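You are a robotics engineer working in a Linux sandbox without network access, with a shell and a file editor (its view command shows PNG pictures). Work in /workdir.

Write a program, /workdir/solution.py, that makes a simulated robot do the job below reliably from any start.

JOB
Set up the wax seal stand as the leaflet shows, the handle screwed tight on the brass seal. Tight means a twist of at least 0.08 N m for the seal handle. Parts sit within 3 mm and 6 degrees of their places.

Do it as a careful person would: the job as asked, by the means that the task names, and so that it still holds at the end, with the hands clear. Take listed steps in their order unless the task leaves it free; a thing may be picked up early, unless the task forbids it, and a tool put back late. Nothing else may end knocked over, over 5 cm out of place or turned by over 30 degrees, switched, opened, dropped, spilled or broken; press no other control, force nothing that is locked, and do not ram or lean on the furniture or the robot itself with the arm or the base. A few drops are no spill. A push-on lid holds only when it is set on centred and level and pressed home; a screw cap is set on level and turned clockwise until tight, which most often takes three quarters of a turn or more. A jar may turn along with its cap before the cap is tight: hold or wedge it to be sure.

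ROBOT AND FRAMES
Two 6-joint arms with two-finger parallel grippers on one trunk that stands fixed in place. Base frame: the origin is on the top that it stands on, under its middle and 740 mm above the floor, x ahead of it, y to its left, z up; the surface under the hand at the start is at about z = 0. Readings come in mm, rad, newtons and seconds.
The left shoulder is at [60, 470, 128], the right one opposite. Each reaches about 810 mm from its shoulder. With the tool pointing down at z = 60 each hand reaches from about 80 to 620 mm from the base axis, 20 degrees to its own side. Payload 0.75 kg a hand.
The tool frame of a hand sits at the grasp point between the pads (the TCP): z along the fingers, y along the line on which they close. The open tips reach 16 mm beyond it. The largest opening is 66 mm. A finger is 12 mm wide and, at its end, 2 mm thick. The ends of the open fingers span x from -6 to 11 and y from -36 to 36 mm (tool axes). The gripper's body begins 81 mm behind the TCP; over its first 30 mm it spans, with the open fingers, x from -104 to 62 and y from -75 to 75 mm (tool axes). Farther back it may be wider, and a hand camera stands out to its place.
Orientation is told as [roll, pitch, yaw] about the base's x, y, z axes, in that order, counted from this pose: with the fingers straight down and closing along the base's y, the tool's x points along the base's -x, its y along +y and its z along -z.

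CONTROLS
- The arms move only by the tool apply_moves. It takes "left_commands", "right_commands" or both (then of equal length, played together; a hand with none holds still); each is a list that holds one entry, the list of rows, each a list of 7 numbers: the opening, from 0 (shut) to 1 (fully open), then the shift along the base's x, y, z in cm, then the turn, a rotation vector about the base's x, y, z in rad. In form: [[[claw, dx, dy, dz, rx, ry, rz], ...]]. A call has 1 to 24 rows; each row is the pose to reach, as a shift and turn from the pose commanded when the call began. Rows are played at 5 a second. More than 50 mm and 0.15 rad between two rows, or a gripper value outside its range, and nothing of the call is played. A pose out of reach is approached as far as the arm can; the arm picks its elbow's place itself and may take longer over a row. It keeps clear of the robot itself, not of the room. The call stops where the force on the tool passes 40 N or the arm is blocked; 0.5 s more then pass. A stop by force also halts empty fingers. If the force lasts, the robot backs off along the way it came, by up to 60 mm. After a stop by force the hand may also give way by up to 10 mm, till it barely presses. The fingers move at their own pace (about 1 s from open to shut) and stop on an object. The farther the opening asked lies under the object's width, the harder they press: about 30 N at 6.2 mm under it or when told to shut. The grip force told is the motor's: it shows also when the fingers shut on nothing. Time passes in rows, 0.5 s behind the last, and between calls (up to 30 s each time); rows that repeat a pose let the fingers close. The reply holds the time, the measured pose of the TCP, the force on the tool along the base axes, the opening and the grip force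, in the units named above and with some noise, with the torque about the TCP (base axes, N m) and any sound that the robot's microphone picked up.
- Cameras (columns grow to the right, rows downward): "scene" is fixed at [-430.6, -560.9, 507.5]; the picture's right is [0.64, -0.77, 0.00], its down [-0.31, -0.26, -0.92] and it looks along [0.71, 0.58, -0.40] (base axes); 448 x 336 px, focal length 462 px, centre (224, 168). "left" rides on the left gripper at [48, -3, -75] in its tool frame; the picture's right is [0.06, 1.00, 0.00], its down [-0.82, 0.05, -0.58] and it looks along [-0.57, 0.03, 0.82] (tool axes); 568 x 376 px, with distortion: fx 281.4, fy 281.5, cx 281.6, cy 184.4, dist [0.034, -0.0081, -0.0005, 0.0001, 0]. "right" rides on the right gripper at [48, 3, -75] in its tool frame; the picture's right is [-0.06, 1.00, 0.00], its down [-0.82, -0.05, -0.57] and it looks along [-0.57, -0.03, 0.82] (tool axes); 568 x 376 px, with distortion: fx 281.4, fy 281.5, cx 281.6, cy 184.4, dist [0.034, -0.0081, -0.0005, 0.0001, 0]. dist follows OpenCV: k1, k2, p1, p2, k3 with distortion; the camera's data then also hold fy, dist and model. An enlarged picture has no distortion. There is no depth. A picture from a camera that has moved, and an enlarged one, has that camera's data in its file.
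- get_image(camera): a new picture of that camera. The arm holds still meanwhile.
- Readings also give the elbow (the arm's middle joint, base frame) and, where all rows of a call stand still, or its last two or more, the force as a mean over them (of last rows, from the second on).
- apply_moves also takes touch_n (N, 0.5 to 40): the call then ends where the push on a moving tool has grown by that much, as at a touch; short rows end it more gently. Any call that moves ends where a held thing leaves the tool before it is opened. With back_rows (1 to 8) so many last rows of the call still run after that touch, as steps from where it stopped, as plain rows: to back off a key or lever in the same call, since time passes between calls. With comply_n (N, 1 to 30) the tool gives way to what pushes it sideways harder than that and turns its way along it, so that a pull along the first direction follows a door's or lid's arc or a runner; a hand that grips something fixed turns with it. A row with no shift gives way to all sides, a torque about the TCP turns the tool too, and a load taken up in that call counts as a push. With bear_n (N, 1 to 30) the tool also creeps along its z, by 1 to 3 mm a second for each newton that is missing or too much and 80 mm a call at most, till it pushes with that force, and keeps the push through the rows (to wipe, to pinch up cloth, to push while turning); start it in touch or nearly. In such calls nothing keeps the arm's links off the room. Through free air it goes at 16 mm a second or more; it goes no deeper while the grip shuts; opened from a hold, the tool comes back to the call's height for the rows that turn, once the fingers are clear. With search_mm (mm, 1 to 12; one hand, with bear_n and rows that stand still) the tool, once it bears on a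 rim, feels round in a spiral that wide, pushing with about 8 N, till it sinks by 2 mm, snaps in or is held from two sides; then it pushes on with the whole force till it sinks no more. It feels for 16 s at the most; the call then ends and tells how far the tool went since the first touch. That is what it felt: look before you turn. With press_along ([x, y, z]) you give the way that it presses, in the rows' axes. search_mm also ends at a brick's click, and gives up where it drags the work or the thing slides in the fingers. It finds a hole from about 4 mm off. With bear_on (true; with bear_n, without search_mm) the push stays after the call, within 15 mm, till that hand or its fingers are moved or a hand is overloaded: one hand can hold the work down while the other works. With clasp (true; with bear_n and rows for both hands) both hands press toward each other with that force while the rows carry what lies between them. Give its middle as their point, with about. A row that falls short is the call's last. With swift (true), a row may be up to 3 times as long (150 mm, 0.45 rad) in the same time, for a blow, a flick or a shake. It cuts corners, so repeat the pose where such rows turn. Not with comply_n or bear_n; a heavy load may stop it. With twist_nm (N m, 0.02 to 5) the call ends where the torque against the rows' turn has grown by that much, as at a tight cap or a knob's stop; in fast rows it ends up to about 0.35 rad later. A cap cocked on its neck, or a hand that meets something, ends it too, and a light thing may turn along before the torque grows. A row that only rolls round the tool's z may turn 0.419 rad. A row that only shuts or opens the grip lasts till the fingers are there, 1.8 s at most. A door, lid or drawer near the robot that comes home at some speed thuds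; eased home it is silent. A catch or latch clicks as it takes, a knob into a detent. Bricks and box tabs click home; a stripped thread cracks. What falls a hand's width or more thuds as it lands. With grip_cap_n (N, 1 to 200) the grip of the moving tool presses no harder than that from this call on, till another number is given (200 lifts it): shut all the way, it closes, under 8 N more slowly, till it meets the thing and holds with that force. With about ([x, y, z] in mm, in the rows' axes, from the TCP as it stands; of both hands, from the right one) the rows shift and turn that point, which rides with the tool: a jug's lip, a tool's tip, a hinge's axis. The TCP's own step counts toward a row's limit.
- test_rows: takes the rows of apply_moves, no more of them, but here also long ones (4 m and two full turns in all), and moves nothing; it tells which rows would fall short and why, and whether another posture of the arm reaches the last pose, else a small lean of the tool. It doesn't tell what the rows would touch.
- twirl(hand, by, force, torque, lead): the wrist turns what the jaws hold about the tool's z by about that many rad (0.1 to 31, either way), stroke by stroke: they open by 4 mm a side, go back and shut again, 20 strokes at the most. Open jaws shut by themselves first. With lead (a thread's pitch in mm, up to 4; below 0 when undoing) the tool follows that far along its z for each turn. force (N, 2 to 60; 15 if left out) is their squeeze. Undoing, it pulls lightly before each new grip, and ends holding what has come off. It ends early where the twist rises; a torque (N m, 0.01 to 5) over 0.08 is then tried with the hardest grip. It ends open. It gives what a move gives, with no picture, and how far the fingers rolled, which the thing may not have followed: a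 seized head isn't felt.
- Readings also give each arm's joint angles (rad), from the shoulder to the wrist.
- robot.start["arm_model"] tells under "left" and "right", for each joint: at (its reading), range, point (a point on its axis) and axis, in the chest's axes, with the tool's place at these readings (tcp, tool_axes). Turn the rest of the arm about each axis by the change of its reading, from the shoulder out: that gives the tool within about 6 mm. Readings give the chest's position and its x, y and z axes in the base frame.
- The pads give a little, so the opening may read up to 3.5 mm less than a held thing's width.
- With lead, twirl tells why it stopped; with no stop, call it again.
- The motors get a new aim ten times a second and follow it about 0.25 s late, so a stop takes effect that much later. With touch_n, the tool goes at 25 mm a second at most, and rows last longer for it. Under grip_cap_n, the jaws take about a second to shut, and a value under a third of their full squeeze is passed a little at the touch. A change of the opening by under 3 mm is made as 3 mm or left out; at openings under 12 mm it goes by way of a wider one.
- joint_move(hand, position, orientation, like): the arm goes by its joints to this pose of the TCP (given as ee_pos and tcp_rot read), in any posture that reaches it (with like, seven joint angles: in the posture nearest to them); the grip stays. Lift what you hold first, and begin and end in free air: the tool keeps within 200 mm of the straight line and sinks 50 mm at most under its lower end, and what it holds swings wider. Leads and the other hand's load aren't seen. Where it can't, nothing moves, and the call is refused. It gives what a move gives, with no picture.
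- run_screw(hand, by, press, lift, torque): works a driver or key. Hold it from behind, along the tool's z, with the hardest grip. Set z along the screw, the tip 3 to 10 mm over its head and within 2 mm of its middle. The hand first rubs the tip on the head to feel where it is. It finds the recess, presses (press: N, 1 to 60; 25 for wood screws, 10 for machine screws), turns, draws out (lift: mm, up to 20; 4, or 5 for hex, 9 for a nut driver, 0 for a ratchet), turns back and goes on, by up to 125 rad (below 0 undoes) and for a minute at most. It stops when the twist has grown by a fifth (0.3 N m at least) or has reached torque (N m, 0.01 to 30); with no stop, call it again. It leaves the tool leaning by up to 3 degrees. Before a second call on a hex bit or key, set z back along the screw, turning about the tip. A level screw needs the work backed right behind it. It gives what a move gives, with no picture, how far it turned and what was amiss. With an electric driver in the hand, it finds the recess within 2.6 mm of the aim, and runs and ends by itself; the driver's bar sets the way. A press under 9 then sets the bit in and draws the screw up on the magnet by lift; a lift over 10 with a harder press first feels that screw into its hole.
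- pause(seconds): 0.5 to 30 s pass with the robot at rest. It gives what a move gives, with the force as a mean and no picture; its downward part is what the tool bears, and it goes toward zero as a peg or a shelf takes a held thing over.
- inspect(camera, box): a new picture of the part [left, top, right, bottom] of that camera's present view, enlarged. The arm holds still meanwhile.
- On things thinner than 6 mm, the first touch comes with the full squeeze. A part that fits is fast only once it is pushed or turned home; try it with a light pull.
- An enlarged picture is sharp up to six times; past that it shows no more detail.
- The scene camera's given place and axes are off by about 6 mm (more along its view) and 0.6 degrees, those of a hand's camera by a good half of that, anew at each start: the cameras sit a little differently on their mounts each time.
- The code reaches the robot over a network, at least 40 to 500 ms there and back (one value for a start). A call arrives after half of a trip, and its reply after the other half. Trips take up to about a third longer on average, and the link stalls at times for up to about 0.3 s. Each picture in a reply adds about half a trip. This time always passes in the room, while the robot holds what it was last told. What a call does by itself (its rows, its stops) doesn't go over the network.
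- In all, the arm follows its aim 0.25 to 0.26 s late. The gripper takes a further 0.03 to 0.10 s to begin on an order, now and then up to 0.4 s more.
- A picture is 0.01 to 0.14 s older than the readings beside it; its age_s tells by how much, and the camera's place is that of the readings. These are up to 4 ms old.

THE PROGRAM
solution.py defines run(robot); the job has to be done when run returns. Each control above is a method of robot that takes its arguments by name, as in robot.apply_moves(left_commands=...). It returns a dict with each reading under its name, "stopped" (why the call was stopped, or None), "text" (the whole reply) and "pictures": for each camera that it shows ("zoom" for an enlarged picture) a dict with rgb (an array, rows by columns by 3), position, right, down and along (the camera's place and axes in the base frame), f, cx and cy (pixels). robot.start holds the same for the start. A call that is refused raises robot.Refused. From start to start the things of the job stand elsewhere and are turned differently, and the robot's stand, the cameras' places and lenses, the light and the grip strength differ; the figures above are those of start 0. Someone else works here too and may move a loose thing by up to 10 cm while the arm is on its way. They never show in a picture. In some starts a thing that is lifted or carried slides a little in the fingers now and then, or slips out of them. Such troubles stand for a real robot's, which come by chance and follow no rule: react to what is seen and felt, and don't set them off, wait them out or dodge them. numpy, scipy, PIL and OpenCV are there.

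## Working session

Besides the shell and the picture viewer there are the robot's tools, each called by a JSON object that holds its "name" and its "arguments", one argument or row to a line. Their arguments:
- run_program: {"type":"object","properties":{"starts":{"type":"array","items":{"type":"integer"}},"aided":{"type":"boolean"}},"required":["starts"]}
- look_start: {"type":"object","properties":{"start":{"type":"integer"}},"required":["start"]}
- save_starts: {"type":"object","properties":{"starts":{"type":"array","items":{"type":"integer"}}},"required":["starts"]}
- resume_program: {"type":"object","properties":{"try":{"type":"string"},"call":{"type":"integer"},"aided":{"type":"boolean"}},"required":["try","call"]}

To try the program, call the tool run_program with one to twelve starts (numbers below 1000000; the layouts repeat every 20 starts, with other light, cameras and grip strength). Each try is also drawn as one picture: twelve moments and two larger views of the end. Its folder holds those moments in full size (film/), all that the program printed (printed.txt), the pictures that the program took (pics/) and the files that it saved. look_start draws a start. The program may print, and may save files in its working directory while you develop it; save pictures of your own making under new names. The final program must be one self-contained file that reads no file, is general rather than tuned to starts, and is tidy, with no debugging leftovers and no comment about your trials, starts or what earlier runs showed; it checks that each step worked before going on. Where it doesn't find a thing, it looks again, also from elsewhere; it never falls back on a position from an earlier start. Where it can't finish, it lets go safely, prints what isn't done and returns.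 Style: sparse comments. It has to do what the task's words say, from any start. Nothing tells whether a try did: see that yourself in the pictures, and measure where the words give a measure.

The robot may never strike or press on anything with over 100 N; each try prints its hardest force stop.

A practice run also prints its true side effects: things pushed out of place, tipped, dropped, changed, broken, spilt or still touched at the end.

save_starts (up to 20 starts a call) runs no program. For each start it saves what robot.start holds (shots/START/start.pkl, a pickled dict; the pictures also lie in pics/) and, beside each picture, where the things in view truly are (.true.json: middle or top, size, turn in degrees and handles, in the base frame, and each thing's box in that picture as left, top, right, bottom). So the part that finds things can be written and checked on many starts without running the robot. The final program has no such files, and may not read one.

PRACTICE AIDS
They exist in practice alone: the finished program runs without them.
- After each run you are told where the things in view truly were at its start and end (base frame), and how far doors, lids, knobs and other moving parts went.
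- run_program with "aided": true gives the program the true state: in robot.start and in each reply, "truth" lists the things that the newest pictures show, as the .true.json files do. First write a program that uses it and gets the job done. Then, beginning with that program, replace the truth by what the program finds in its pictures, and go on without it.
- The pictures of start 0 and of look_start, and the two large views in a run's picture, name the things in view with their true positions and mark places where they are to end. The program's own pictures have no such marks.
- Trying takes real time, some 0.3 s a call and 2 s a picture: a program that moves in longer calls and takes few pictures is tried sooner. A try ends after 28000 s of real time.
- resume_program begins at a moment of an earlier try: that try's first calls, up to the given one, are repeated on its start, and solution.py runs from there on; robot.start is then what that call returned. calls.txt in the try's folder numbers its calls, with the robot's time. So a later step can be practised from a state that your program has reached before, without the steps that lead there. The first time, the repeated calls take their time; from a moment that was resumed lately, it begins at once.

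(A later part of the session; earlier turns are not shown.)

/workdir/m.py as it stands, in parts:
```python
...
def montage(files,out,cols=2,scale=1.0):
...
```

```bash
cd /workdir && ls && wc -l src/* && cat src/a_head.py src/b_view.py
```

```text
base.py
cal.pkl
dv.py
e1.py
e2.py
e3.py
e4.py
e5.py
e6.py
e7.py
kin0.py
m.py
pics
plot.py
runs
shots
solution.py
src
start0
v
vis0.py
   85 src/a_head.py
  148 src/b_view.py
  207 src/c_arm.py
   64 src/dev_collect.py
   40 src/dev_geo.py
   67 src/e_room.py
  611 total
"""Sets up the wax seal stand: tea light, stove, spoon, brass seal, screwed-on handle.

All geometry is in mm in the stand's frame: the origin lies on the table under the round
pocket and y points to the spoon's fork. The hand cameras find their true pose from the
mat's grid, and these fixes calibrate the arms as the job goes on.
"""
import cv2
import numpy as np
from scipy.optimize import least_squares
from scipy.spatial.transform import Rotation

X, Y, Z = np.eye(3)
DEG = np.pi / 180
DOWN = np.diag([-1.0, 1.0, -1.0])

MAT_Z = 8.0
MAT_MID = np.array([20.0, 0.0])
MAT_HALF = np.array([120.0, 260.0])
BOLD_LINES = np.array([4, 1])
STAND_Z = 28.0
STAND_HALF = np.array([40.0, 96.0])


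class Trouble(Exception):
    """A step did not work."""


def norm(v):
    return np.linalg.norm(v, axis=-1)


def unit(v):
    return v / np.maximum(norm(v), 1e-9)[..., None]


def rot(v):
    v = np.array(v, float)
    return Rotation.from_rotvec(v.reshape(-1, 3)).as_matrix().reshape(v.shape + (3,))


def rotvec(R):
    return Rotation.from_matrix(R.reshape(-1, 3, 3).copy()).as_rotvec().reshape(R.shape[:-1])


def angle(a, b):
    return np.arccos(np.clip((unit(a) * unit(b)).sum(-1), -1, 1))


def facing(yaw, lean=0.0):
    """Tool axes with the camera looking toward yaw; lean tips its view toward the vertical."""
    return rot(Z * yaw) @ rot(Y * lean) @ DOWN


class Pose:
    """A rigid pose, or an array of them."""

    def __init__(self, p=(0, 0, 0), R=np.eye(3)):
        self.p, self.R = np.array(p, float), np.array(R, float)

    def __matmul__(self, other):
        return Pose(self.p + (self.R @ other.p[..., None])[..., 0], self.R @ other.R)

    def __getitem__(self, i):
        return Pose(self.p[i], self.R[i])

    def __call__(self, points):
        return points @ np.swapaxes(self.R, -1, -2) + self.p[..., None, :]

    def inv(self):
        Rt = np.swapaxes(self.R, -1, -2)
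        return Pose(-(Rt @ self.p[..., None])[..., 0], Rt)

    def moved(self, shift=(0, 0, 0), turn=(0, 0, 0)):
        return Pose(self.p + shift, rot(turn) @ self.R)

    def to(self, other):
        """Shift and rotation vector that lead to the other pose."""
        turn = rotvec(other.R @ np.swapaxes(self.R, -1, -2))
        return np.concatenate([other.p - self.p, turn], -1)

    @staticmethod
    def stack(poses):
        return Pose([a.p for a in poses], [a.R for a in poses])


class View:
    """One picture with its camera. `hidden` marks what the fingers cover."""

    def __init__(self, pic):
        self.rgb = np.asarray(pic["rgb"], np.float32)
        self.h, self.w = self.rgb.shape[:2]
        self.f = pic["f"]
        self.K = np.array([[self.f, 0, pic["cx"]], [0, pic.get("fy", self.f), pic["cy"]], [0, 0, 1]])
        self.dist = np.array(pic.get("dist", np.zeros(5)), float)
        u, _, vt = np.linalg.svd(np.array([pic["right"], pic["down"], pic["along"]]).T)
        self.cam = Pose(pic["position"], u @ vt)
        self.hidden = np.zeros((self.h, self.w), np.uint8)
        self.fixed = False

    def project(self, points):
        c = (points - self.cam.p) @ self.cam.R
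        depth = np.maximum(c[..., 2], 1.0)
        x, y = c[..., 0] / depth, c[..., 1] / depth
        k1, k2, p1, p2 = self.dist[:4]
        r2 = np.minimum(x * x + y * y, 3)
        g = 1 + k1 * r2 + k2 * r2 * r2
        u = x * g + 2 * p1 * x * y + p2 * (r2 + 2 * x * x)
        v = y * g + 2 * p2 * x * y + p1 * (r2 + 2 * y * y)
        return np.stack([u, v], -1) * np.diag(self.K)[:2] + self.K[:2, 2]

    def rays(self, uv):
        xy = cv2.undistortPoints(np.array(uv, float).reshape(-1, 1, 2), self.K, self.dist)
        return np.c_[xy.reshape(-1, 2), np.ones(len(xy))]

    def on_level(self, uv, z):
        d = self.rays(uv) @ self.cam.R.T
        return self.cam.p + d * ((z - self.cam.p[2]) / np.minimum(d[:, 2], -1e-3))[:, None]

    def pick(self, image, uv):
        u = np.clip(uv[..., 0] + 0.5, 0, self.w - 1).astype(int)
        return image[np.clip(uv[..., 1] + 0.5, 0, self.h - 1).astype(int), u]

    def sample(self, image, uv):
        u, v = np.clip(uv[..., 0], 0, self.w - 1.001), np.clip(uv[..., 1], 0, self.h - 1.001)
        i, j = v.astype(int), u.astype(int)
        a, b = (v - i)[..., None], (u - j)[..., None]
        return ((1 - a) * ((1 - b) * image[i, j] + b * image[i, j + 1])
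                + a * ((1 - b) * image[i + 1, j] + b * image[i + 1, j + 1]))

    def shows(self, uv):
        inside = (uv > 2).all(-1) & (uv < [self.w - 3, self.h - 3]).all(-1)
        return inside & (self.pick(self.hidden, uv) == 0)

    def cover(self, points, margin):
        hull = cv2.convexHull(np.clip(self.project(points), -5000, 5000).astype(np.int32))
        cv2.fillConvexPoly(self.hidden, hull, 1)
        cv2.polylines(self.hidden, [hull], True, 1, 2 * margin + 1)


def grid_lines(view, anywhere):
    """Pixels on thin bright lines of a grey ground: place, direction across, strength."""
    g = cv2.GaussianBlur(np.log(view.rgb.mean(2) + 12), (0, 0), 1.3)
    gy, gx = np.gradient(g)
    gxy, gxx = np.gradient(gx)
    gyy = np.gradient(gy)[0]
    spread = np.hypot((gxx - gyy) / 2, gxy)
    peak = spread - (gxx + gyy) / 2
    a = np.arctan2(-2 * gxy, gyy - gxx) / 2
    off = (gx * np.cos(a) + gy * np.sin(a)) / np.maximum(peak, 1e-9)
    calm = cv2.dilate(np.hypot(gx, gy), np.ones((7, 7), np.uint8)) < 0.09
    soft = cv2.GaussianBlur(view.rgb, (0, 0), 1.5)
    grey = (np.ptp(soft, axis=2) < 0.36 * soft.max(2)) & (soft.mean(2) > 25)
    line = (np.abs(off) < 0.6) & (peak > 0.0015) & (np.abs(2 * spread - peak) < 0.45 * peak)
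    v, u = np.nonzero(line & calm & grey)
    if len(u) == 0:
        return np.zeros((0, 2)), np.zeros((0, 2)), np.zeros(0)
    across = np.c_[np.cos(a[v, u]), np.sin(a[v, u])]
    uv = np.c_[u, v] + across * off[v, u, None]
    ground = view.on_level(uv, MAT_Z)
    ray = ground - view.cam.p
    keep = view.shows(uv) & (-10 * view.f * ray[:, 2] > 6.5 * norm(ray) ** 2)
    if not anywhere:
        keep &= (np.abs(ground[:, :2] - MAT_MID) < MAT_HALF - 8).all(1)
        for level in (ground, view.on_level(uv, STAND_Z)):
            keep &= (np.abs(level[:, :2]) > STAND_HALF + 1).any(1)
    return uv[keep], across[keep], peak[v, u][keep]


def fit_grid(rays, planes, weight, cam, turn_sd, height_span):
    """Camera pose, up to whole cells, that lays the line pixels on the 10 mm grid."""
    R = cam.R
    for tol in (0.15, 0.1, 0.07, 0.05, 0.05):
        n = planes @ R.T
        crossing = (np.abs(n[:, 1]) > np.abs(n[:, 0])).astype(int)
        along = np.eye(3)[1 - crossing]
        miss, J = (n * along).sum(1), np.cross(n, along)
        w = weight / (1 + (miss / tol) ** 2) ** 2 / 0.15 ** 2
        pull = (J.T * w) @ miss + rotvec(R @ cam.R.T) / turn_sd ** 2
        R = rot(-np.linalg.solve((J.T * w) @ J + np.eye(3) / turn_sd ** 2, pull)) @ R
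    weight = weight * (np.abs(miss) < 0.15)
    rows, height = np.arange(len(rays)), cam.p[2] - MAT_Z
    d = rays @ R.T
    slope = d[:, :2] / -d[:, 2:]
    far = norm(slope - np.median(slope, 0)) * height
    heights = height + np.arange(-height_span, height_span + 0.1, 0.5)
    wave = np.exp(0.2j * np.pi * heights[:, None] * slope[rows, crossing]) * weight / (1 + (far / 70) ** 2)
    wave = np.stack([wave[:, crossing == k].sum(1) for k in (0, 1)], 1)
    best = np.argmax(np.abs(wave).sum(1))
    p = np.r_[-np.angle(wave[best]) / (0.2 * np.pi), heights[best] + MAT_Z]
    p[:2] += 10 * np.round((cam.p[:2] - p[:2]) / 10)
    for reach, tol in ((50, 2), (70, 1.5), (100, 1.2), (150, 1), (300, 0.7), (300, 0.5), (300, 0.4)):
        d = rays @ R.T
        d *= ((MAT_Z - p[2]) / d[:, 2])[:, None]
        at = (p + d)[rows, crossing]
        miss = (at + 5) % 10 - 5
        g = np.eye(3)[crossing] - np.outer(d[rows, crossing] / d[:, 2], Z)
        J = np.c_[g, np.cross(d, g)]
        w = weight / (1 + (miss / tol) ** 2) ** 2 / (1 + (far / reach) ** 4) / norm(g) ** 2
        info = (J.T * w) @ J + np.diag([0.01] * 3 + [1000] * 3)
        step = np.linalg.solve(info, -(J.T * w) @ miss)
        p, R = p + step[:3], rot(step[3:]) @ R
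    good = (np.abs(miss) < 0.6) & (weight > 0)
    share = min((weight * good)[crossing == k].sum() / (weight[crossing == k].sum() + 12) for k in (0, 1))
    return share, Pose(p, R), np.linalg.inv(info) * 0.5, good, crossing, np.round(at / 10).astype(int)


def fix_on_mat(view, rough, anywhere=False):
    """True camera pose and its covariance from the mat's grid, or None."""
    uv, across, strength = grid_lines(view, anywhere)
    if len(uv) < 150:
        return None
    rays = view.rays(uv)
    planes = unit(np.cross(rays, view.rays(uv + across[:, ::-1] * [1, -1])))
    weight = np.minimum(strength / np.percentile(strength, 80), 1)
    tries = [np.zeros(3)] + ([0.04 * X, -0.04 * X, 0.04 * Y, -0.04 * Y] if rough else [])
    turn_sd, span = (0.04, 25) if rough else (0.004, 5)
    fits = [fit_grid(rays, planes, weight, view.cam.moved(turn=t), turn_sd, span) for t in tries]
    share, cam, cov, good, crossing, number = max(fits, key=lambda fit: fit[0])
    if share < 0.6:
        return None
    if rough:
        for k in (0, 1):
            sets = [strength[good & (crossing == k) & (number % 5 == j)] for j in range(5)]
            bold = np.array([s.sum() / (len(s) + 3) for s in sets])
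            if bold.max() < 1.2 * np.sort(bold)[-2]:
                return None
            cam.p[k] += 10 * (BOLD_LINES[k] - bold.argmax())
            cam.p[k] += 50 * np.round((view.cam.p[k] - cam.p[k]) / 50)
    elif norm(cam.p - view.cam.p) > 4 or norm(view.cam.to(cam)[3:]) > 1.5 * DEG:
        return None
    return cam, cov
```

```bash
cd /workdir && cat src/c_arm.py src/e_room.py
```

```text
JOINTS = [0, 1, 3, 4, 5, 6]
# Joint offsets, sag of the joints, camera mount (shift, turn), base (shift, yaw).
CAL_MEAN = np.r_[np.zeros(6), np.array([0, 0, 0.3, -0.8, -0.7, 0]) * DEG, np.zeros(10)]
CAL_SD = np.r_[np.array([1.5, 1, 1, 3, 2, 3, 0.01, 0.4, 0.8, 0.7, 0.5, 0.01]) * DEG,
               [3.5] * 3, [0.35 * DEG] * 3, 12, 12, 0.5, 1.5 * DEG]
PLAY = np.array([0.18, 0.9, 0.4, 0.2, 0.3, 0.2]) * DEG
FULL_OPENING = 66.0
# Cuts through a finger: z, x from, x to, y from, y to (y counted from the pad's face).
FINGER = np.array([[16.5, -4, 5.6, 0, 1.5], [8, -7.5, 7, 0.2, 5], [0, -10.5, 9, 0.5, 9], [-12, -15, 11.5, 1.3, 14],
                   [-25, -20, 14, 2.3, 20], [-42, -27, 20, 3.5, 28], [-60, -33, 28, 5, 28]])
# The gripper's body as balls: x, y, z, radius.
BODY = np.array([[-6, y, -95, 36] for y in (-58, -29, 0, 29, 58)]
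                + [[50, 0, -86, 20], [-92, 0, -120, 42], [-55, 0, -125, 28], [0, 0, -150, 50], [0, 0, -200, 50]], float)


def finger_points(width, cuts=FINGER):
    one = np.array([[x, y, c[0]] for c in cuts for x in (c[1], (c[1] + c[2]) / 2, c[2]) for y in c[3:]])
    return [(one + Y * width / 2) * [1, side, 1] for side in (1, -1)]


class Arm:
    """One arm: calibrated kinematics, its camera, and moves that allow for joint friction."""

    def __init__(self, robot, side):
        self.robot, self.side = robot, side
        self.sign = 1 if side == "left" else -1
        start = robot.start
        model = start["arm_model"][side]
        chest = Pose(start["chest position"], np.array(start["chest axes"]).T)
        self.q_ref = np.array(model["at"])[JOINTS]
        self.points = chest(np.array(model["point"])[JOINTS])
        self.axes = unit(np.array(model["axis"])[JOINTS]) @ chest.R.T
        self.limits = np.array(model["range"])[JOINTS]
        self.tool_ref = chest @ Pose(model["tcp"], rot(rotvec(np.array(model["tool_axes"]).T)))
        self.cal, self.cal_mean, self.cal_sd = CAL_MEAN.copy(), CAL_MEAN.copy(), CAL_SD.copy()
        self.fixes = []
        self.lag, self.play = np.zeros(6), PLAY.copy()
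        self.opening = FULL_OPENING
        self.read(start)
        self.mount = self.chain(self.q)[0].inv() @ View(start["pictures"][side]).cam

    def chain(self, q):
        """Uncalibrated tool pose with the joints' axes and places, in the base frame."""
        turns = rot(self.axes * (q - self.q_ref)[..., None])
        frame = Pose(np.zeros(q.shape[:-1] + (3,)), np.broadcast_to(np.eye(3), q.shape[:-1] + (3, 3)))
        axes, points = [], []
        for j, at in enumerate(self.points):
            axes.append(frame.R @ self.axes[j])
            points.append(frame.R @ at + frame.p)
            frame = frame @ Pose(at - turns[..., j, :, :] @ at, turns[..., j, :, :])
        return frame @ self.tool_ref, np.stack(axes, -2), np.stack(points, -2)

    def joints_for(self, pose, q, steps=25):
        for _ in range(steps):
            tool, axes, points = self.chain(q)
            miss = tool.to(pose) * [1, 1, 1, 200, 200, 200]
            if np.abs(miss).max() < 0.005:
                break
            Jt = np.concatenate([np.cross(axes, tool.p[..., None, :] - points), 200 * axes], -1)
            step = np.linalg.solve(Jt @ np.swapaxes(Jt, -1, -2) + 20 * np.eye(6), Jt @ miss[..., None])[..., 0]
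            q = q + step / np.maximum(np.abs(step).max(-1, keepdims=True) / 0.6, 1)
        return q, norm(miss) < 0.5

    def errors(self, q, cal):
        tool, axes, points = self.chain(q)
        hand, forearm = (tool.p + points[..., 4, :]) / 2, (points[..., 2, :] + points[..., 4, :]) / 2
        mass = np.stack([forearm] * 2 + [hand] * 4, -2)
        return cal[:6] + cal[6:12] * (axes * np.cross(mass - points, -Z)).sum(-1) / 300

    def base(self, cal=None):
        cal = self.cal if cal is None else cal
        return Pose(cal[18:21], rot(Z * cal[21]))

    def camera_mount(self, cal=None):
        cal = self.cal if cal is None else cal
        return self.mount.moved(cal[12:15], cal[15:18])

    def tool(self, q=None, cal=None):
        """True pose of the TCP."""
        q, cal = self.q if q is None else q, self.cal if cal is None else cal
        return self.base(cal) @ self.chain(q + self.errors(q, cal))[0]

    def solve(self, pose, near=None):
        """Joint readings that give the true pose, and whether the arm can take them."""
        pose = self.base().inv() @ pose
        if near is None:
            wrist = pose.p - 200 * pose.R[..., 2] - self.points[0]
            q = np.zeros(pose.p.shape[:-1] + (6,)) + [0, 0.4, 1.3, 0, 1.4, 0]
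            q[..., 0] = np.arctan2(wrist[..., 1], wrist[..., 0]) * self.axes[0, 2]
            tool, axes, _ = self.chain(q)
            q[..., 5] = (tool.to(pose)[..., 3:] * axes[..., 5, :]).sum(-1)
        else:
            q = np.zeros(pose.p.shape[:-1] + (6,)) + near
        q, ok = self.joints_for(pose, q)
        q = q - self.errors(q - self.cal[:6], self.cal)
        if near is None:
            q[..., 5] = (q[..., 5] + np.pi) % (2 * np.pi) - np.pi
        ok &= ((q > self.limits[:, 0] + 0.07) & (q < self.limits[:, 1] - 0.07)).all(-1)
        return q, ok & (q[..., 2] > 0.5) & (q[..., 4] > 0.2) & (np.abs(q[..., 3]) < 2)

    def calibrate(self):
        qs = np.array([fix[0] for fix in self.fixes])
        cams = Pose.stack([fix[1] for fix in self.fixes])
        white = []
        for age, (_, _, cov) in enumerate(self.fixes[::-1]):
            slack = np.array([0.3] * 3 + [0.07 * DEG] * 3) * (0.3, 0.6, 1, 1.5)[min(age, 3)]
            white.insert(0, np.linalg.cholesky(np.linalg.inv(cov + np.diag(slack ** 2))).T)
        white = np.array(white)

        def misfit(x):
            cal = self.cal_mean + x * self.cal_sd
            miss = (white @ cams.to(self.tool(qs, cal) @ self.camera_mount(cal))[..., None])[..., 0]
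            return np.r_[(miss / (1 + (norm(miss) / 6) ** 2)[:, None] ** 0.25).ravel(), x]

        x = least_squares(misfit, (self.cal - self.cal_mean) / self.cal_sd, max_nfev=10).x
        self.cal = self.cal_mean + x * self.cal_sd

    def look(self, box=None):
        """A picture whose camera pose is fixed on the mat where that can be seen."""
        if box is None:
            view = View(self.robot.get_image(camera=self.side)["pictures"][self.side])
        else:
            view = View(self.robot.inspect(camera=self.side, box=box)["pictures"]["zoom"])
        view.q = self.q = self.joints_for(view.cam @ self.mount.inv(), self.q)[0]
        view.arm, view.width = self, self.width
        self.place_view(view)
        return view

    def place_view(self, view):
        tool = self.tool(view.q)
        view.cam = tool @ self.camera_mount()
        view.hidden[:] = 0
        margin = 9 if self.cal_sd[12] > 1 else 1.3
        for piece in finger_points(view.width, FINGER[:6]):
            view.cover(tool(piece), int(margin * view.f / 90))

    def fix(self, view):
        fix = fix_on_mat(view, False) if len(self.fixes) > 2 else None
        fix = fix or fix_on_mat(view, True)
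        if fix and len(self.fixes) > 2 and norm(fix[0].p - view.cam.p) > 12:
            fix = None
        if fix:
            view.cam, view.fixed = fix[0], True
            self.fixes = self.fixes[-39:] + [(view.q, *fix)]
            self.calibrate()
        return view

    def read(self, reply):
        side = self.side
        axes = Rotation.from_euler("xyz", reply[side + "_tcp_rot"]).as_matrix() @ DOWN
        rough = np.array(reply[side + "_joint angles"])[JOINTS]
        self.q = self.joints_for(Pose(reply[side + "_ee_pos"], axes), rough)[0]
        self.width = reply[side + "_grip_width"]
        self.force = np.array(reply[side + "_ft_force"])
        self.reply = reply

    def send(self, start, poses, **options):
        rows = [[self.opening / FULL_OPENING, *(step[:3] / 10), *step[3:]] for step in map(start.to, poses)]
        rows = [[float(value) for value in row] for row in rows]
        self.read(self.robot.apply_moves(**{self.side + "_commands": [rows]}, **options))
        return self.reply["stopped"]

    def follow(self, path, pace=30.0, **options):
        """Runs through joint waypoints, leading each joint by its play. Returns why it stopped."""
        q0, lag0 = self.q.copy(), self.lag.copy()
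        aims, lag, last = [q0 + lag0], lag0, q0
        for q in path:
            lag = np.clip(lag + 10 * (q - last), -self.play, self.play)
            a, b = self.chain(np.array([aims[-1], q + lag]))[0], q + lag
            step = a[0].to(a[1])
            count = int(max(norm(step[:3]) / pace, norm(step[3:]) / 0.13, np.abs(b - aims[-1]).max() / 0.13)) + 1
            aims += list(np.linspace(aims[-1], b, count + 1)[1:])
            last = q
        poses = self.chain(np.array(aims + [aims[-1]]))[0]
        stopped = None
        for i in range(0, len(aims), 24):
            stopped = self.send(poses[i], [poses[k] for k in range(i + 1, min(i + 24, len(aims)) + 1)], **options)
            if stopped:
                self.lag = np.zeros(6)
                return stopped
        went = self.q - q0
        behind = aims[-1] - self.q
        sliding = (np.abs(went) > 0.4 * DEG) & (went * lag > 0)
        turned = sliding & (lag * lag0 < -0.9 * self.play ** 2) & (np.abs(went) < 15 * DEG)
        if len(path) == 1 and not options:
            seen = np.clip(np.abs(behind - lag0) / 2, 0.5 * PLAY, 2 * PLAY)
            self.play = np.where(turned, 0.6 * self.play + 0.4 * seen, self.play)
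        self.lag = np.where(sliding, np.sign(lag) * self.play, np.clip(behind, -self.play, self.play))
        return None

    def straight(self, pose, pace=20.0, **options):
        here = self.tool()
        step = here.to(pose)
        count = int(max(norm(step[:3]) / 20, norm(step[3:]) / 0.12)) + 1
        path, q = [], self.q
        for k in range(1, count + 1):
            q, _ = self.solve(here.moved(step[:3] * k / count, step[3:] * k / count), q)
            path.append(q)
        if norm(self.tool(q).to(pose)[:3]) > 3:
            raise Trouble("a pose is out of reach")
        return self.follow(path, pace, **options)

    def grip(self, opening, **options):
        self.opening = float(np.clip(opening, 0, FULL_OPENING))
        return self.send(Pose(), [Pose()] * 2, **options)


class Block:
    """An obstacle: a box whose edges along its own z are rounded."""

    def __init__(self, middle, half, rounding=0.0, R=np.eye(3)):
        self.pose, self.half, self.rounding = Pose(middle, R), np.array(half, float), rounding

    def at(self, pose):
        pose = pose @ self.pose
        return Block(pose.p, self.half, self.rounding, pose.R)

    def distance(self, points):
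        d = np.abs((points - self.pose.p) @ self.pose.R) - self.half
        flat = d[..., :2] + self.rounding
        side = norm(np.maximum(flat, 0)) + np.minimum(flat.max(-1), 0) - self.rounding
        return np.hypot(np.maximum(side, 0), np.maximum(d[..., 2], 0)) + np.minimum(np.maximum(side, d[..., 2]), 0)


def drum(middle, radius, half_length, R=np.eye(3)):
    return Block(middle, [radius, radius, half_length], radius, R)


GROUND = [Block([0, 0, -100], [2000, 2000, 100]), Block([*MAT_MID, 0], [*MAT_HALF, MAT_Z])]
STAND = Block([0, 0, 0], [*STAND_HALF, STAND_Z])
FORK = [drum([0, 78, 50], 5, 25), Block([0, 78, 80], [11, 4, 7])]
PEG_AND_REST = [drum([-28, -218, 9], 4.5, 10), Block([-56, 234, 10], [14, 5, 10])]
# The leaflet leans back from somewhere behind the mat; all that room is kept out of.
LEAFLET = Block(np.array([160, 0, 0]) + rot(Y * 23 * DEG) @ [150, 0, 140], [150, 600, 170], R=rot(Y * 23 * DEG))


def ground_level(points):
    return MAT_Z * (np.abs(points[..., :2] - MAT_MID) < MAT_HALF).all(-1)


def gap(points, blocks):
    return np.min([block.distance(points) for block in blocks], axis=0)


def hand_balls(width):
    fingers = np.concatenate(finger_points(width))
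    return np.r_[np.c_[fingers, np.zeros(len(fingers))], BODY]


def arm_balls(arm, q):
    """Middles of balls along the forearm and the hand, for keeping the arms apart."""
    tool, _, joints = arm.chain(q)
    elbow, wrist = joints[..., 2, :], joints[..., 4, :]
    forearm = np.stack([elbow + (wrist - elbow) * k for k in (0, 0.25, 0.5, 0.75)], -2)
    return arm.base()(forearm), arm.base()(tool(np.r_[BODY[:, :3], [[0, 0, -45], [0, 0, -10]]]))


def clearance(arm, q, blocks, width, other=None, load=None):
    """Least gap between the arm (with a load of points in the tool's frame) and its surroundings."""
    balls = hand_balls(width)
    if load is not None:
        balls = np.r_[balls, np.c_[load, np.zeros(len(load))]]
    least = (gap(arm.tool(q)(balls[:, :3]), blocks) - balls[:, 3]).min(-1)
    forearm, hand = arm_balls(arm, q)
    least = np.minimum(least, gap(forearm, blocks).min(-1) - 45)
    # An elbow that leans out past its own base may meet a wall.
    elbow = arm.chain(q)[2][..., 2, :]
    least = np.minimum(least, 55 - arm.sign * (elbow[..., 1] - arm.points[1, 1]))
    if other is not None:
        mine, theirs = np.concatenate([forearm, hand], -2), np.concatenate(arm_balls(other, other.q))
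        least = np.minimum(least, norm(mine[..., None, :] - theirs).min((-1, -2)) - 100)
    return least
```

```bash
cd /workdir && cat src/dev_collect.py dv.py m.py plot.py
```

```text
import pickle
def colour_classes(view):
    soft=cv2.GaussianBlur(view.rgb,(0,0),1.5); return soft
def locate(arm,view):
    fix=fix_on_mat(view,True,True)
    if fix is None: return None
    view.cam=fix[0]
    soft=cv2.GaussianBlur(view.rgb,(0,0),2)
    uv=grid_lines(view,True)[0]; grey=np.median(view.pick(soft,uv),0)
    rel=np.log(soft/grey+.02); warm=rel[...,0]-rel[...,2]; lum=rel.mean(2)
    kinds=np.where(warm>.28,0,np.where(lum>.35,2,1))
    g=np.mgrid[-125:170:10,-295:300:10].reshape(2,-1).T*1.
    want=(np.abs(g-MAT_MID)<MAT_HALF).all(1)*1+(np.abs(g)<STAND_HALF).all(1)
    P=np.c_[g,np.array([0,MAT_Z,STAND_Z])[want]]
    S=np.mgrid[0:501:50,-300:301:50].reshape(2,-1).T*1.
    uv=view.project(P+np.c_[S,0*S[:,0]][:,None]); seen=view.shows(uv)
    sc=((view.pick(kinds,uv)==want)*2.-1)*seen*np.where(want==2,3,1)
    sc=sc.sum(1); o=np.argsort(-sc)
    return S[o[0]],sc[o[:2]],fix
def run(robot):
    T={t['name']:t for t in robot.start['truth']}
    arms=[Arm(robot,s) for s in('left','right')]; out=[]; S=np.array(T['marble stand']['centre'])*[1,1,0]
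    def keep(v,tag):
        a=v.arm
        out.append(dict(tag=tag,rgb=v.rgb.astype('u1'),K=v.K,dist=v.dist,p=v.cam.p,R=v.cam.R,q=v.q,width=v.width,fixed=v.fixed,tool=(a.tool().p,a.tool().R),mount=(a.camera_mount().p,a.camera_mount().R),side=a.side,truth=a.reply.get('truth'),cal=a.cal.copy()))
    def blocks(a): return GROUND+[STAND,LEAFLET]+FORK+[drum([0,0,0],55,110).at(a.base()),drum([-15,0,0],35,500).at(a.base()),Block([0,0,0],[300,500,62])]
    def aim(a,P,dist,yaw0,slant,row=-.33):
        c=np.array([(y,l,d) for y in np.arange(0,360,15) for l in(-30,-15,0,15,30) for d in(1,1.2)])
        Rm=rot(Z*c[:,:1]*DEG)@rot(Y*c[:,1:2]*DEG)@DOWN; cam=Pose(0*c,Rm)@a.camera_mount(); d=cam.R@unit(np.array([0,row,1]))
        q,ok=a.solve(Pose(P-d*dist*c[:,2:]-cam.p,Rm)); cl=clearance(a,q,blocks(a),66,arms[a is arms[0]])
        cost=np.abs(angle(d,-Z)/DEG-slant)/10+np.abs((c[:,0]-yaw0+180)%360-180)/40+c[:,2]*3+np.where(ok&(cl>15),0,99)
        k=cost.argmin()
        if cost[k]>90: print('none',P); return False
        path=np.linspace(a.q,q[k],12); cl=clearance(a,path,blocks(a),66)
        if cl.min()<0:
            for qq in (a.q,q[k]):
                up,_=a.solve(a.tool(qq).moved([0,0,40]),qq); a.follow([up])
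        s=a.follow([q[k]])
        if s: print(s)
        return True
    def park(a):
        q,ok=a.solve(a.base()@Pose([300,a.sign*440,220],facing(-a.sign*.3))); s=a.follow([q])
        if s: print(s)
    for a in arms:
        q,ok=a.solve(Pose([250,a.sign*170,210],facing(-a.sign*60*DEG,20*DEG))); s=a.follow([q])
        if s: print(s)
    for a in arms:
        v=a.look(); keep(v,'first'); r=locate(a,v); print(r and (r[0]-S[:2],r[1]),end=' ')
        a.cal[18:21]=a.cal_mean[18:21]=-S; a.place_view(v); a.fix(v); keep(v,'survey')
    for a in arms: park(a)
    for a in arms:
        for P,yaw,sl in(([80,230,10],20,15),([-90,230,10],170,15),([-40,40,10],110,15),([90,40,10],40,20)):
            if aim(a,np.array(P)*[1,a.sign,1.],290,-a.sign*yaw,sl,-.25): keep(a.fix(a.look()),'survey')
        keep(a.look([140,60,424,248]),'finger')
        T.update({t['name']:t for t in a.reply['truth']})
        for name in('tea light','wax stove','melting spoon','brass seal','seal handle'):
            if name not in T: continue
            P=np.array(T[name]['centre'])-S
            if (P[1]>0)!=(a.sign>0): continue
            for yaw,dist,sl in((50,200,25),(130,170,20)):
                if aim(a,P,dist,-a.sign*yaw,sl): keep(a.fix(a.look()),name)
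        park(a)
    print(''.join('01'[e['fixed']] for e in out if e['tag'] not in('first','finger')))
    pickle.dump((out,S),open('col.pkl','wb'))
import pickle,m,sys
exec(open('src/a_head.py').read()+open('src/b_view.py').read()+open('src/c_arm.py').read())
np.set_printoptions(suppress=True,linewidth=200,precision=2)
def mk(e):
    v=View(dict(rgb=e['rgb'],f=e['K'][0,0],fy=e['K'][1,1],cx=e['K'][0,2],cy=e['K'][1,2],dist=e['dist'],position=e['p'],right=e['R'][:,0],down=e['R'][:,1],along=e['R'][:,2])); return v
def plane(v,o,a,b,ra,rb,k,g=10,gam=1):
    j,i=np.mgrid[0:int((rb[1]-rb[0])*k),0:int((ra[1]-ra[0])*k)]
    P=np.array(o,float)+(ra[0]+i/k)[...,None]*a+(rb[1]-j/k)[...,None]*b
    uv=v.project(P).astype('f4'); im=cv2.remap((255*(v.rgb[...,::-1]/255)**gam).astype('u1'),uv[...,0],uv[...,1],cv2.INTER_CUBIC); ov=im.copy()
    for s in range(-400,400,g):
        cv2.line(ov,(int((s-ra[0])*k),0),(int((s-ra[0])*k),2000),(0,255,0)); cv2.line(ov,(0,int((rb[1]-s)*k)),(2000,int((rb[1]-s)*k)),(0,255,0))
    im=cv2.addWeighted(im,.7,ov,.3,0)
    for s in range(-400,400,2*g):
        cv2.putText(im,str(s),(int((s-ra[0])*k),12),0,.4,(255,0,255)); cv2.putText(im,str(s),(0,int((rb[1]-s)*k)),0,.4,(255,0,255))
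    return im
import sys,cv2,numpy as np
def montage(files,out,cols=2,scale=1.0):
    ims=[cv2.imread(f) if isinstance(f,str) else f for f in files]
    ims=[cv2.resize(i,None,fx=scale,fy=scale,interpolation=cv2.INTER_CUBIC if scale>1 else cv2.INTER_AREA) for i in ims]
    h=max(i.shape[0] for i in ims);w=max(i.shape[1] for i in ims)
    rows=(len(ims)+cols-1)//cols
    M=np.zeros((rows*h,cols*w,3),np.uint8)
    for k,i in enumerate(ims):
        M[k//cols*h:k//cols*h+i.shape[0],k%cols*w:k%cols*w+i.shape[1]]=i
    cv2.imwrite(out,M)
if __name__=='__main__':
    montage(sys.argv[4:],sys.argv[1],int(sys.argv[2]),float(sys.argv[3]))
import numpy as np,cv2
def scatter(x,y,title='',w=280,h=220,c=None):
    im=np.full((h,w,3),255,'u1'); x=np.array(x);y=np.array(y)
    X=((x-x.min())/(np.ptp(x)+1e-9)*(w-20)+10).astype(int);Y=(h-20-(y-y.min())/(np.ptp(y)+1e-9)*(h-45)).astype(int)
    for i,(a,b) in enumerate(zip(X,Y)): cv2.circle(im,(a,b),2,(200,0,0) if c is None or c[i] else (0,0,220),-1)
    cv2.putText(im,f'{title} y {y.min():.2f}..{y.max():.2f}',(2,12),0,.42,(0,0,0));cv2.putText(im,f'x {x.min():.2f}..{x.max():.2f}',(2,h-4),0,.42,(0,0,0))
    cv2.rectangle(im,(0,0),(w-1,h-1),(0,0,0));return im
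```

```bash
cd /workdir && ls runs runs/007_start21 start0/pics && cat shots/0/pics/000_scene.true.json | head -c 2500; ls v | tail -30
```

```text
runs:
001_start0
003_start0
004_start0
004_start13
004_start6
005_start13
006_start2
006_start9
007_start21
007_start23
007_start24
007_start30
007_start34
007_start37

runs/007_start21:
calls.txt
col.pkl
film
film.png
pics
printed.txt
solution.py

start0/pics:
000_left.json
000_left.png
000_right.json
000_right.png
000_scene.json
000_scene.png
{"time_s": 0.0, "things": [{"name": "tea light", "centre": [281.0, -31.0, 15.0], "size": [38.0, 38.0, 14.0], "yaw": 124.0, "tilt": 0, "foot_top_z": [8.0, 23.0], "box": [237, 202, 255, 216]}, {"name": "wax stove", "centre": [317.0, -195.0, 35.0], "size": [58.0, 58.0, 53.0], "yaw": -108.0, "tilt": 0, "foot_top_z": [8.0, 61.0], "box": [307, 200, 337, 235]}, {"name": "melting spoon", "centre": [261.0, 190.0, 11.0], "size": [122.0, 35.0, 20.0], "yaw": 158.0, "tilt": 1, "foot_top_z": [0.0, 22.0], "box": [145, 178, 192, 197]}, {"name": "brass seal", "centre": [103.0, -192.0, 21.0], "size": [24.0, 24.0, 25.0], "yaw": 160.0, "tilt": 0, "foot_top_z": [8.0, 33.0], "box": [249, 266, 269, 285]}, {"name": "seal handle", "centre": [158.0, -219.0, 20.0], "size": [26.0, 26.0, 69.0], "yaw": 135.0, "tilt": 84, "foot_top_z": [3.0, 36.0], "box": [270, 255, 310, 273]}, {"name": "wax seal stand leaflet", "centre": [481.0, -130.0, 133.0], "size": [420.0, 193.0, 265.0], "yaw": -92.0, "tilt": 0, "foot_top_z": [0.0, 265.0], "box": [236, 70, 448, 243]}, {"name": "marble stand", "centre": [195.0, -75.0, 47.0], "size": [192.0, 80.0, 79.0], "yaw": -90.0, "tilt": 0, "foot_top_z": [8.0, 87.0], "box": [189, 188, 290, 260]}, {"name": "wax seal board", "centre": [215.0, -75.0, 10.0], "size": [520.0, 240.0, 20.0], "yaw":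 -90.0, "tilt": 0, "foot_top_z": [0.0, 20.0], "box": [117, 179, 391, 322]}, {"name": "jute twine", "centre": [530.0, -505.0, 37.0], "size": [50.0, 50.0, 74.0], "yaw": 90.0, "tilt": 0, "foot_top_z": [0.0, 74.0]}]}a.png
b.png
```

View /workdir/start0/pics/000_scene.png

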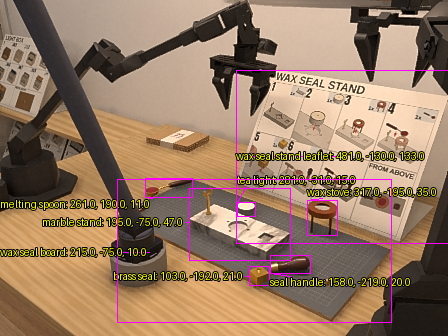

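```bash
cd /workdir && cat > t1.py <<'E'
from dv import *
out,S=pickle.load(open('runs/007_start21/col.pkl','rb'))
print([(e['tag'],e['side'][0]) for e in out])
ims=[e['rgb'][...,::-1].copy() for e in out if e['tag'] not in('first','survey')]
m.montage(ims,'v/a.png',3,1)
print(out[3]['truth'])
E
python3 t1.py
```

```text
[('first', 'l'), ('survey', 'l'), ('first', 'r'), ('survey', 'r'), ('survey', 'l'), ('survey', 'l'), ('survey', 'l'), ('survey', 'l'), ('finger', 'l'), ('tea light', 'l'), ('tea light', 'l'), ('wax stove', 'l'), ('wax stove', 'l'), ('melting spoon', 'l'), ('melting spoon', 'l'), ('survey', 'r'), ('survey', 'r'), ('survey', 'r'), ('survey', 'r'), ('finger', 'r'), ('brass seal', 'r'), ('brass seal', 'r'), ('seal handle', 'r'), ('seal handle', 'r')]
[{'name': 'tea light', 'centre': [334.0, 185.0, 15.0], 'size': [38.0, 38.0, 14.0], 'yaw': -46.0, 'tilt': 0, 'foot_top_z': [8.0, 23.0]}, {'name': 'wax stove', 'centre': [357.0, 35.0, 35.0], 'size': [58.0, 58.0, 53.0], 'yaw': -45.0, 'tilt': 0, 'foot_top_z': [8.0, 61.0]}, {'name': 'melting spoon', 'centre': [170.0, 222.0, 14.0], 'size': [122.0, 35.0, 20.0], 'yaw': 7.0, 'tilt': 7, 'foot_top_z': [-3.0, 31.0]}, {'name': 'brass seal', 'centre': [132.0, -231.0, 17.0], 'size': [24.0, 24.0, 25.0], 'yaw': -123.0, 'tilt': 19, 'foot_top_z': [0.0, 34.0]}, {'name': 'seal handle', 'centre': [227.0, -133.0, 20.0], 'size': [26.0, 26.0, 69.0], 'yaw': -179.0, 'tilt': 84, 'foot_top_z': [3.0, 36.0]}, {'name': 'marble stand', 'centre': [245.0, 25.0, 47.0], 'size': [192.0, 80.0, 79.0], 'yaw': -90.0, 'tilt': 0, 'foot_top_z': [8.0, 87.0]}, {'name': 'wax seal board', 'centre': [265.0, 25.0, 10.0], 'size': [520.0, 240.0, 20.0], 'yaw': -90.0, 'tilt': 0, 'foot_top_z': [0.0, 20.0]}, {'name': 'wax seal stand leaflet', 'centre': [526.0, -28.0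, 133.0], 'size': [420.0, 193.0, 265.0], 'yaw': -89.0, 'tilt': 0, 'foot_top_z': [0.0, 265.0]}, {'name': 'jute twine', 'centre': [580.0, -405.0, 37.0], 'size': [50.0, 50.0, 74.0], 'yaw': 90.0, 'tilt': 0, 'foot_top_z': [0.0, 74.0]}]
```

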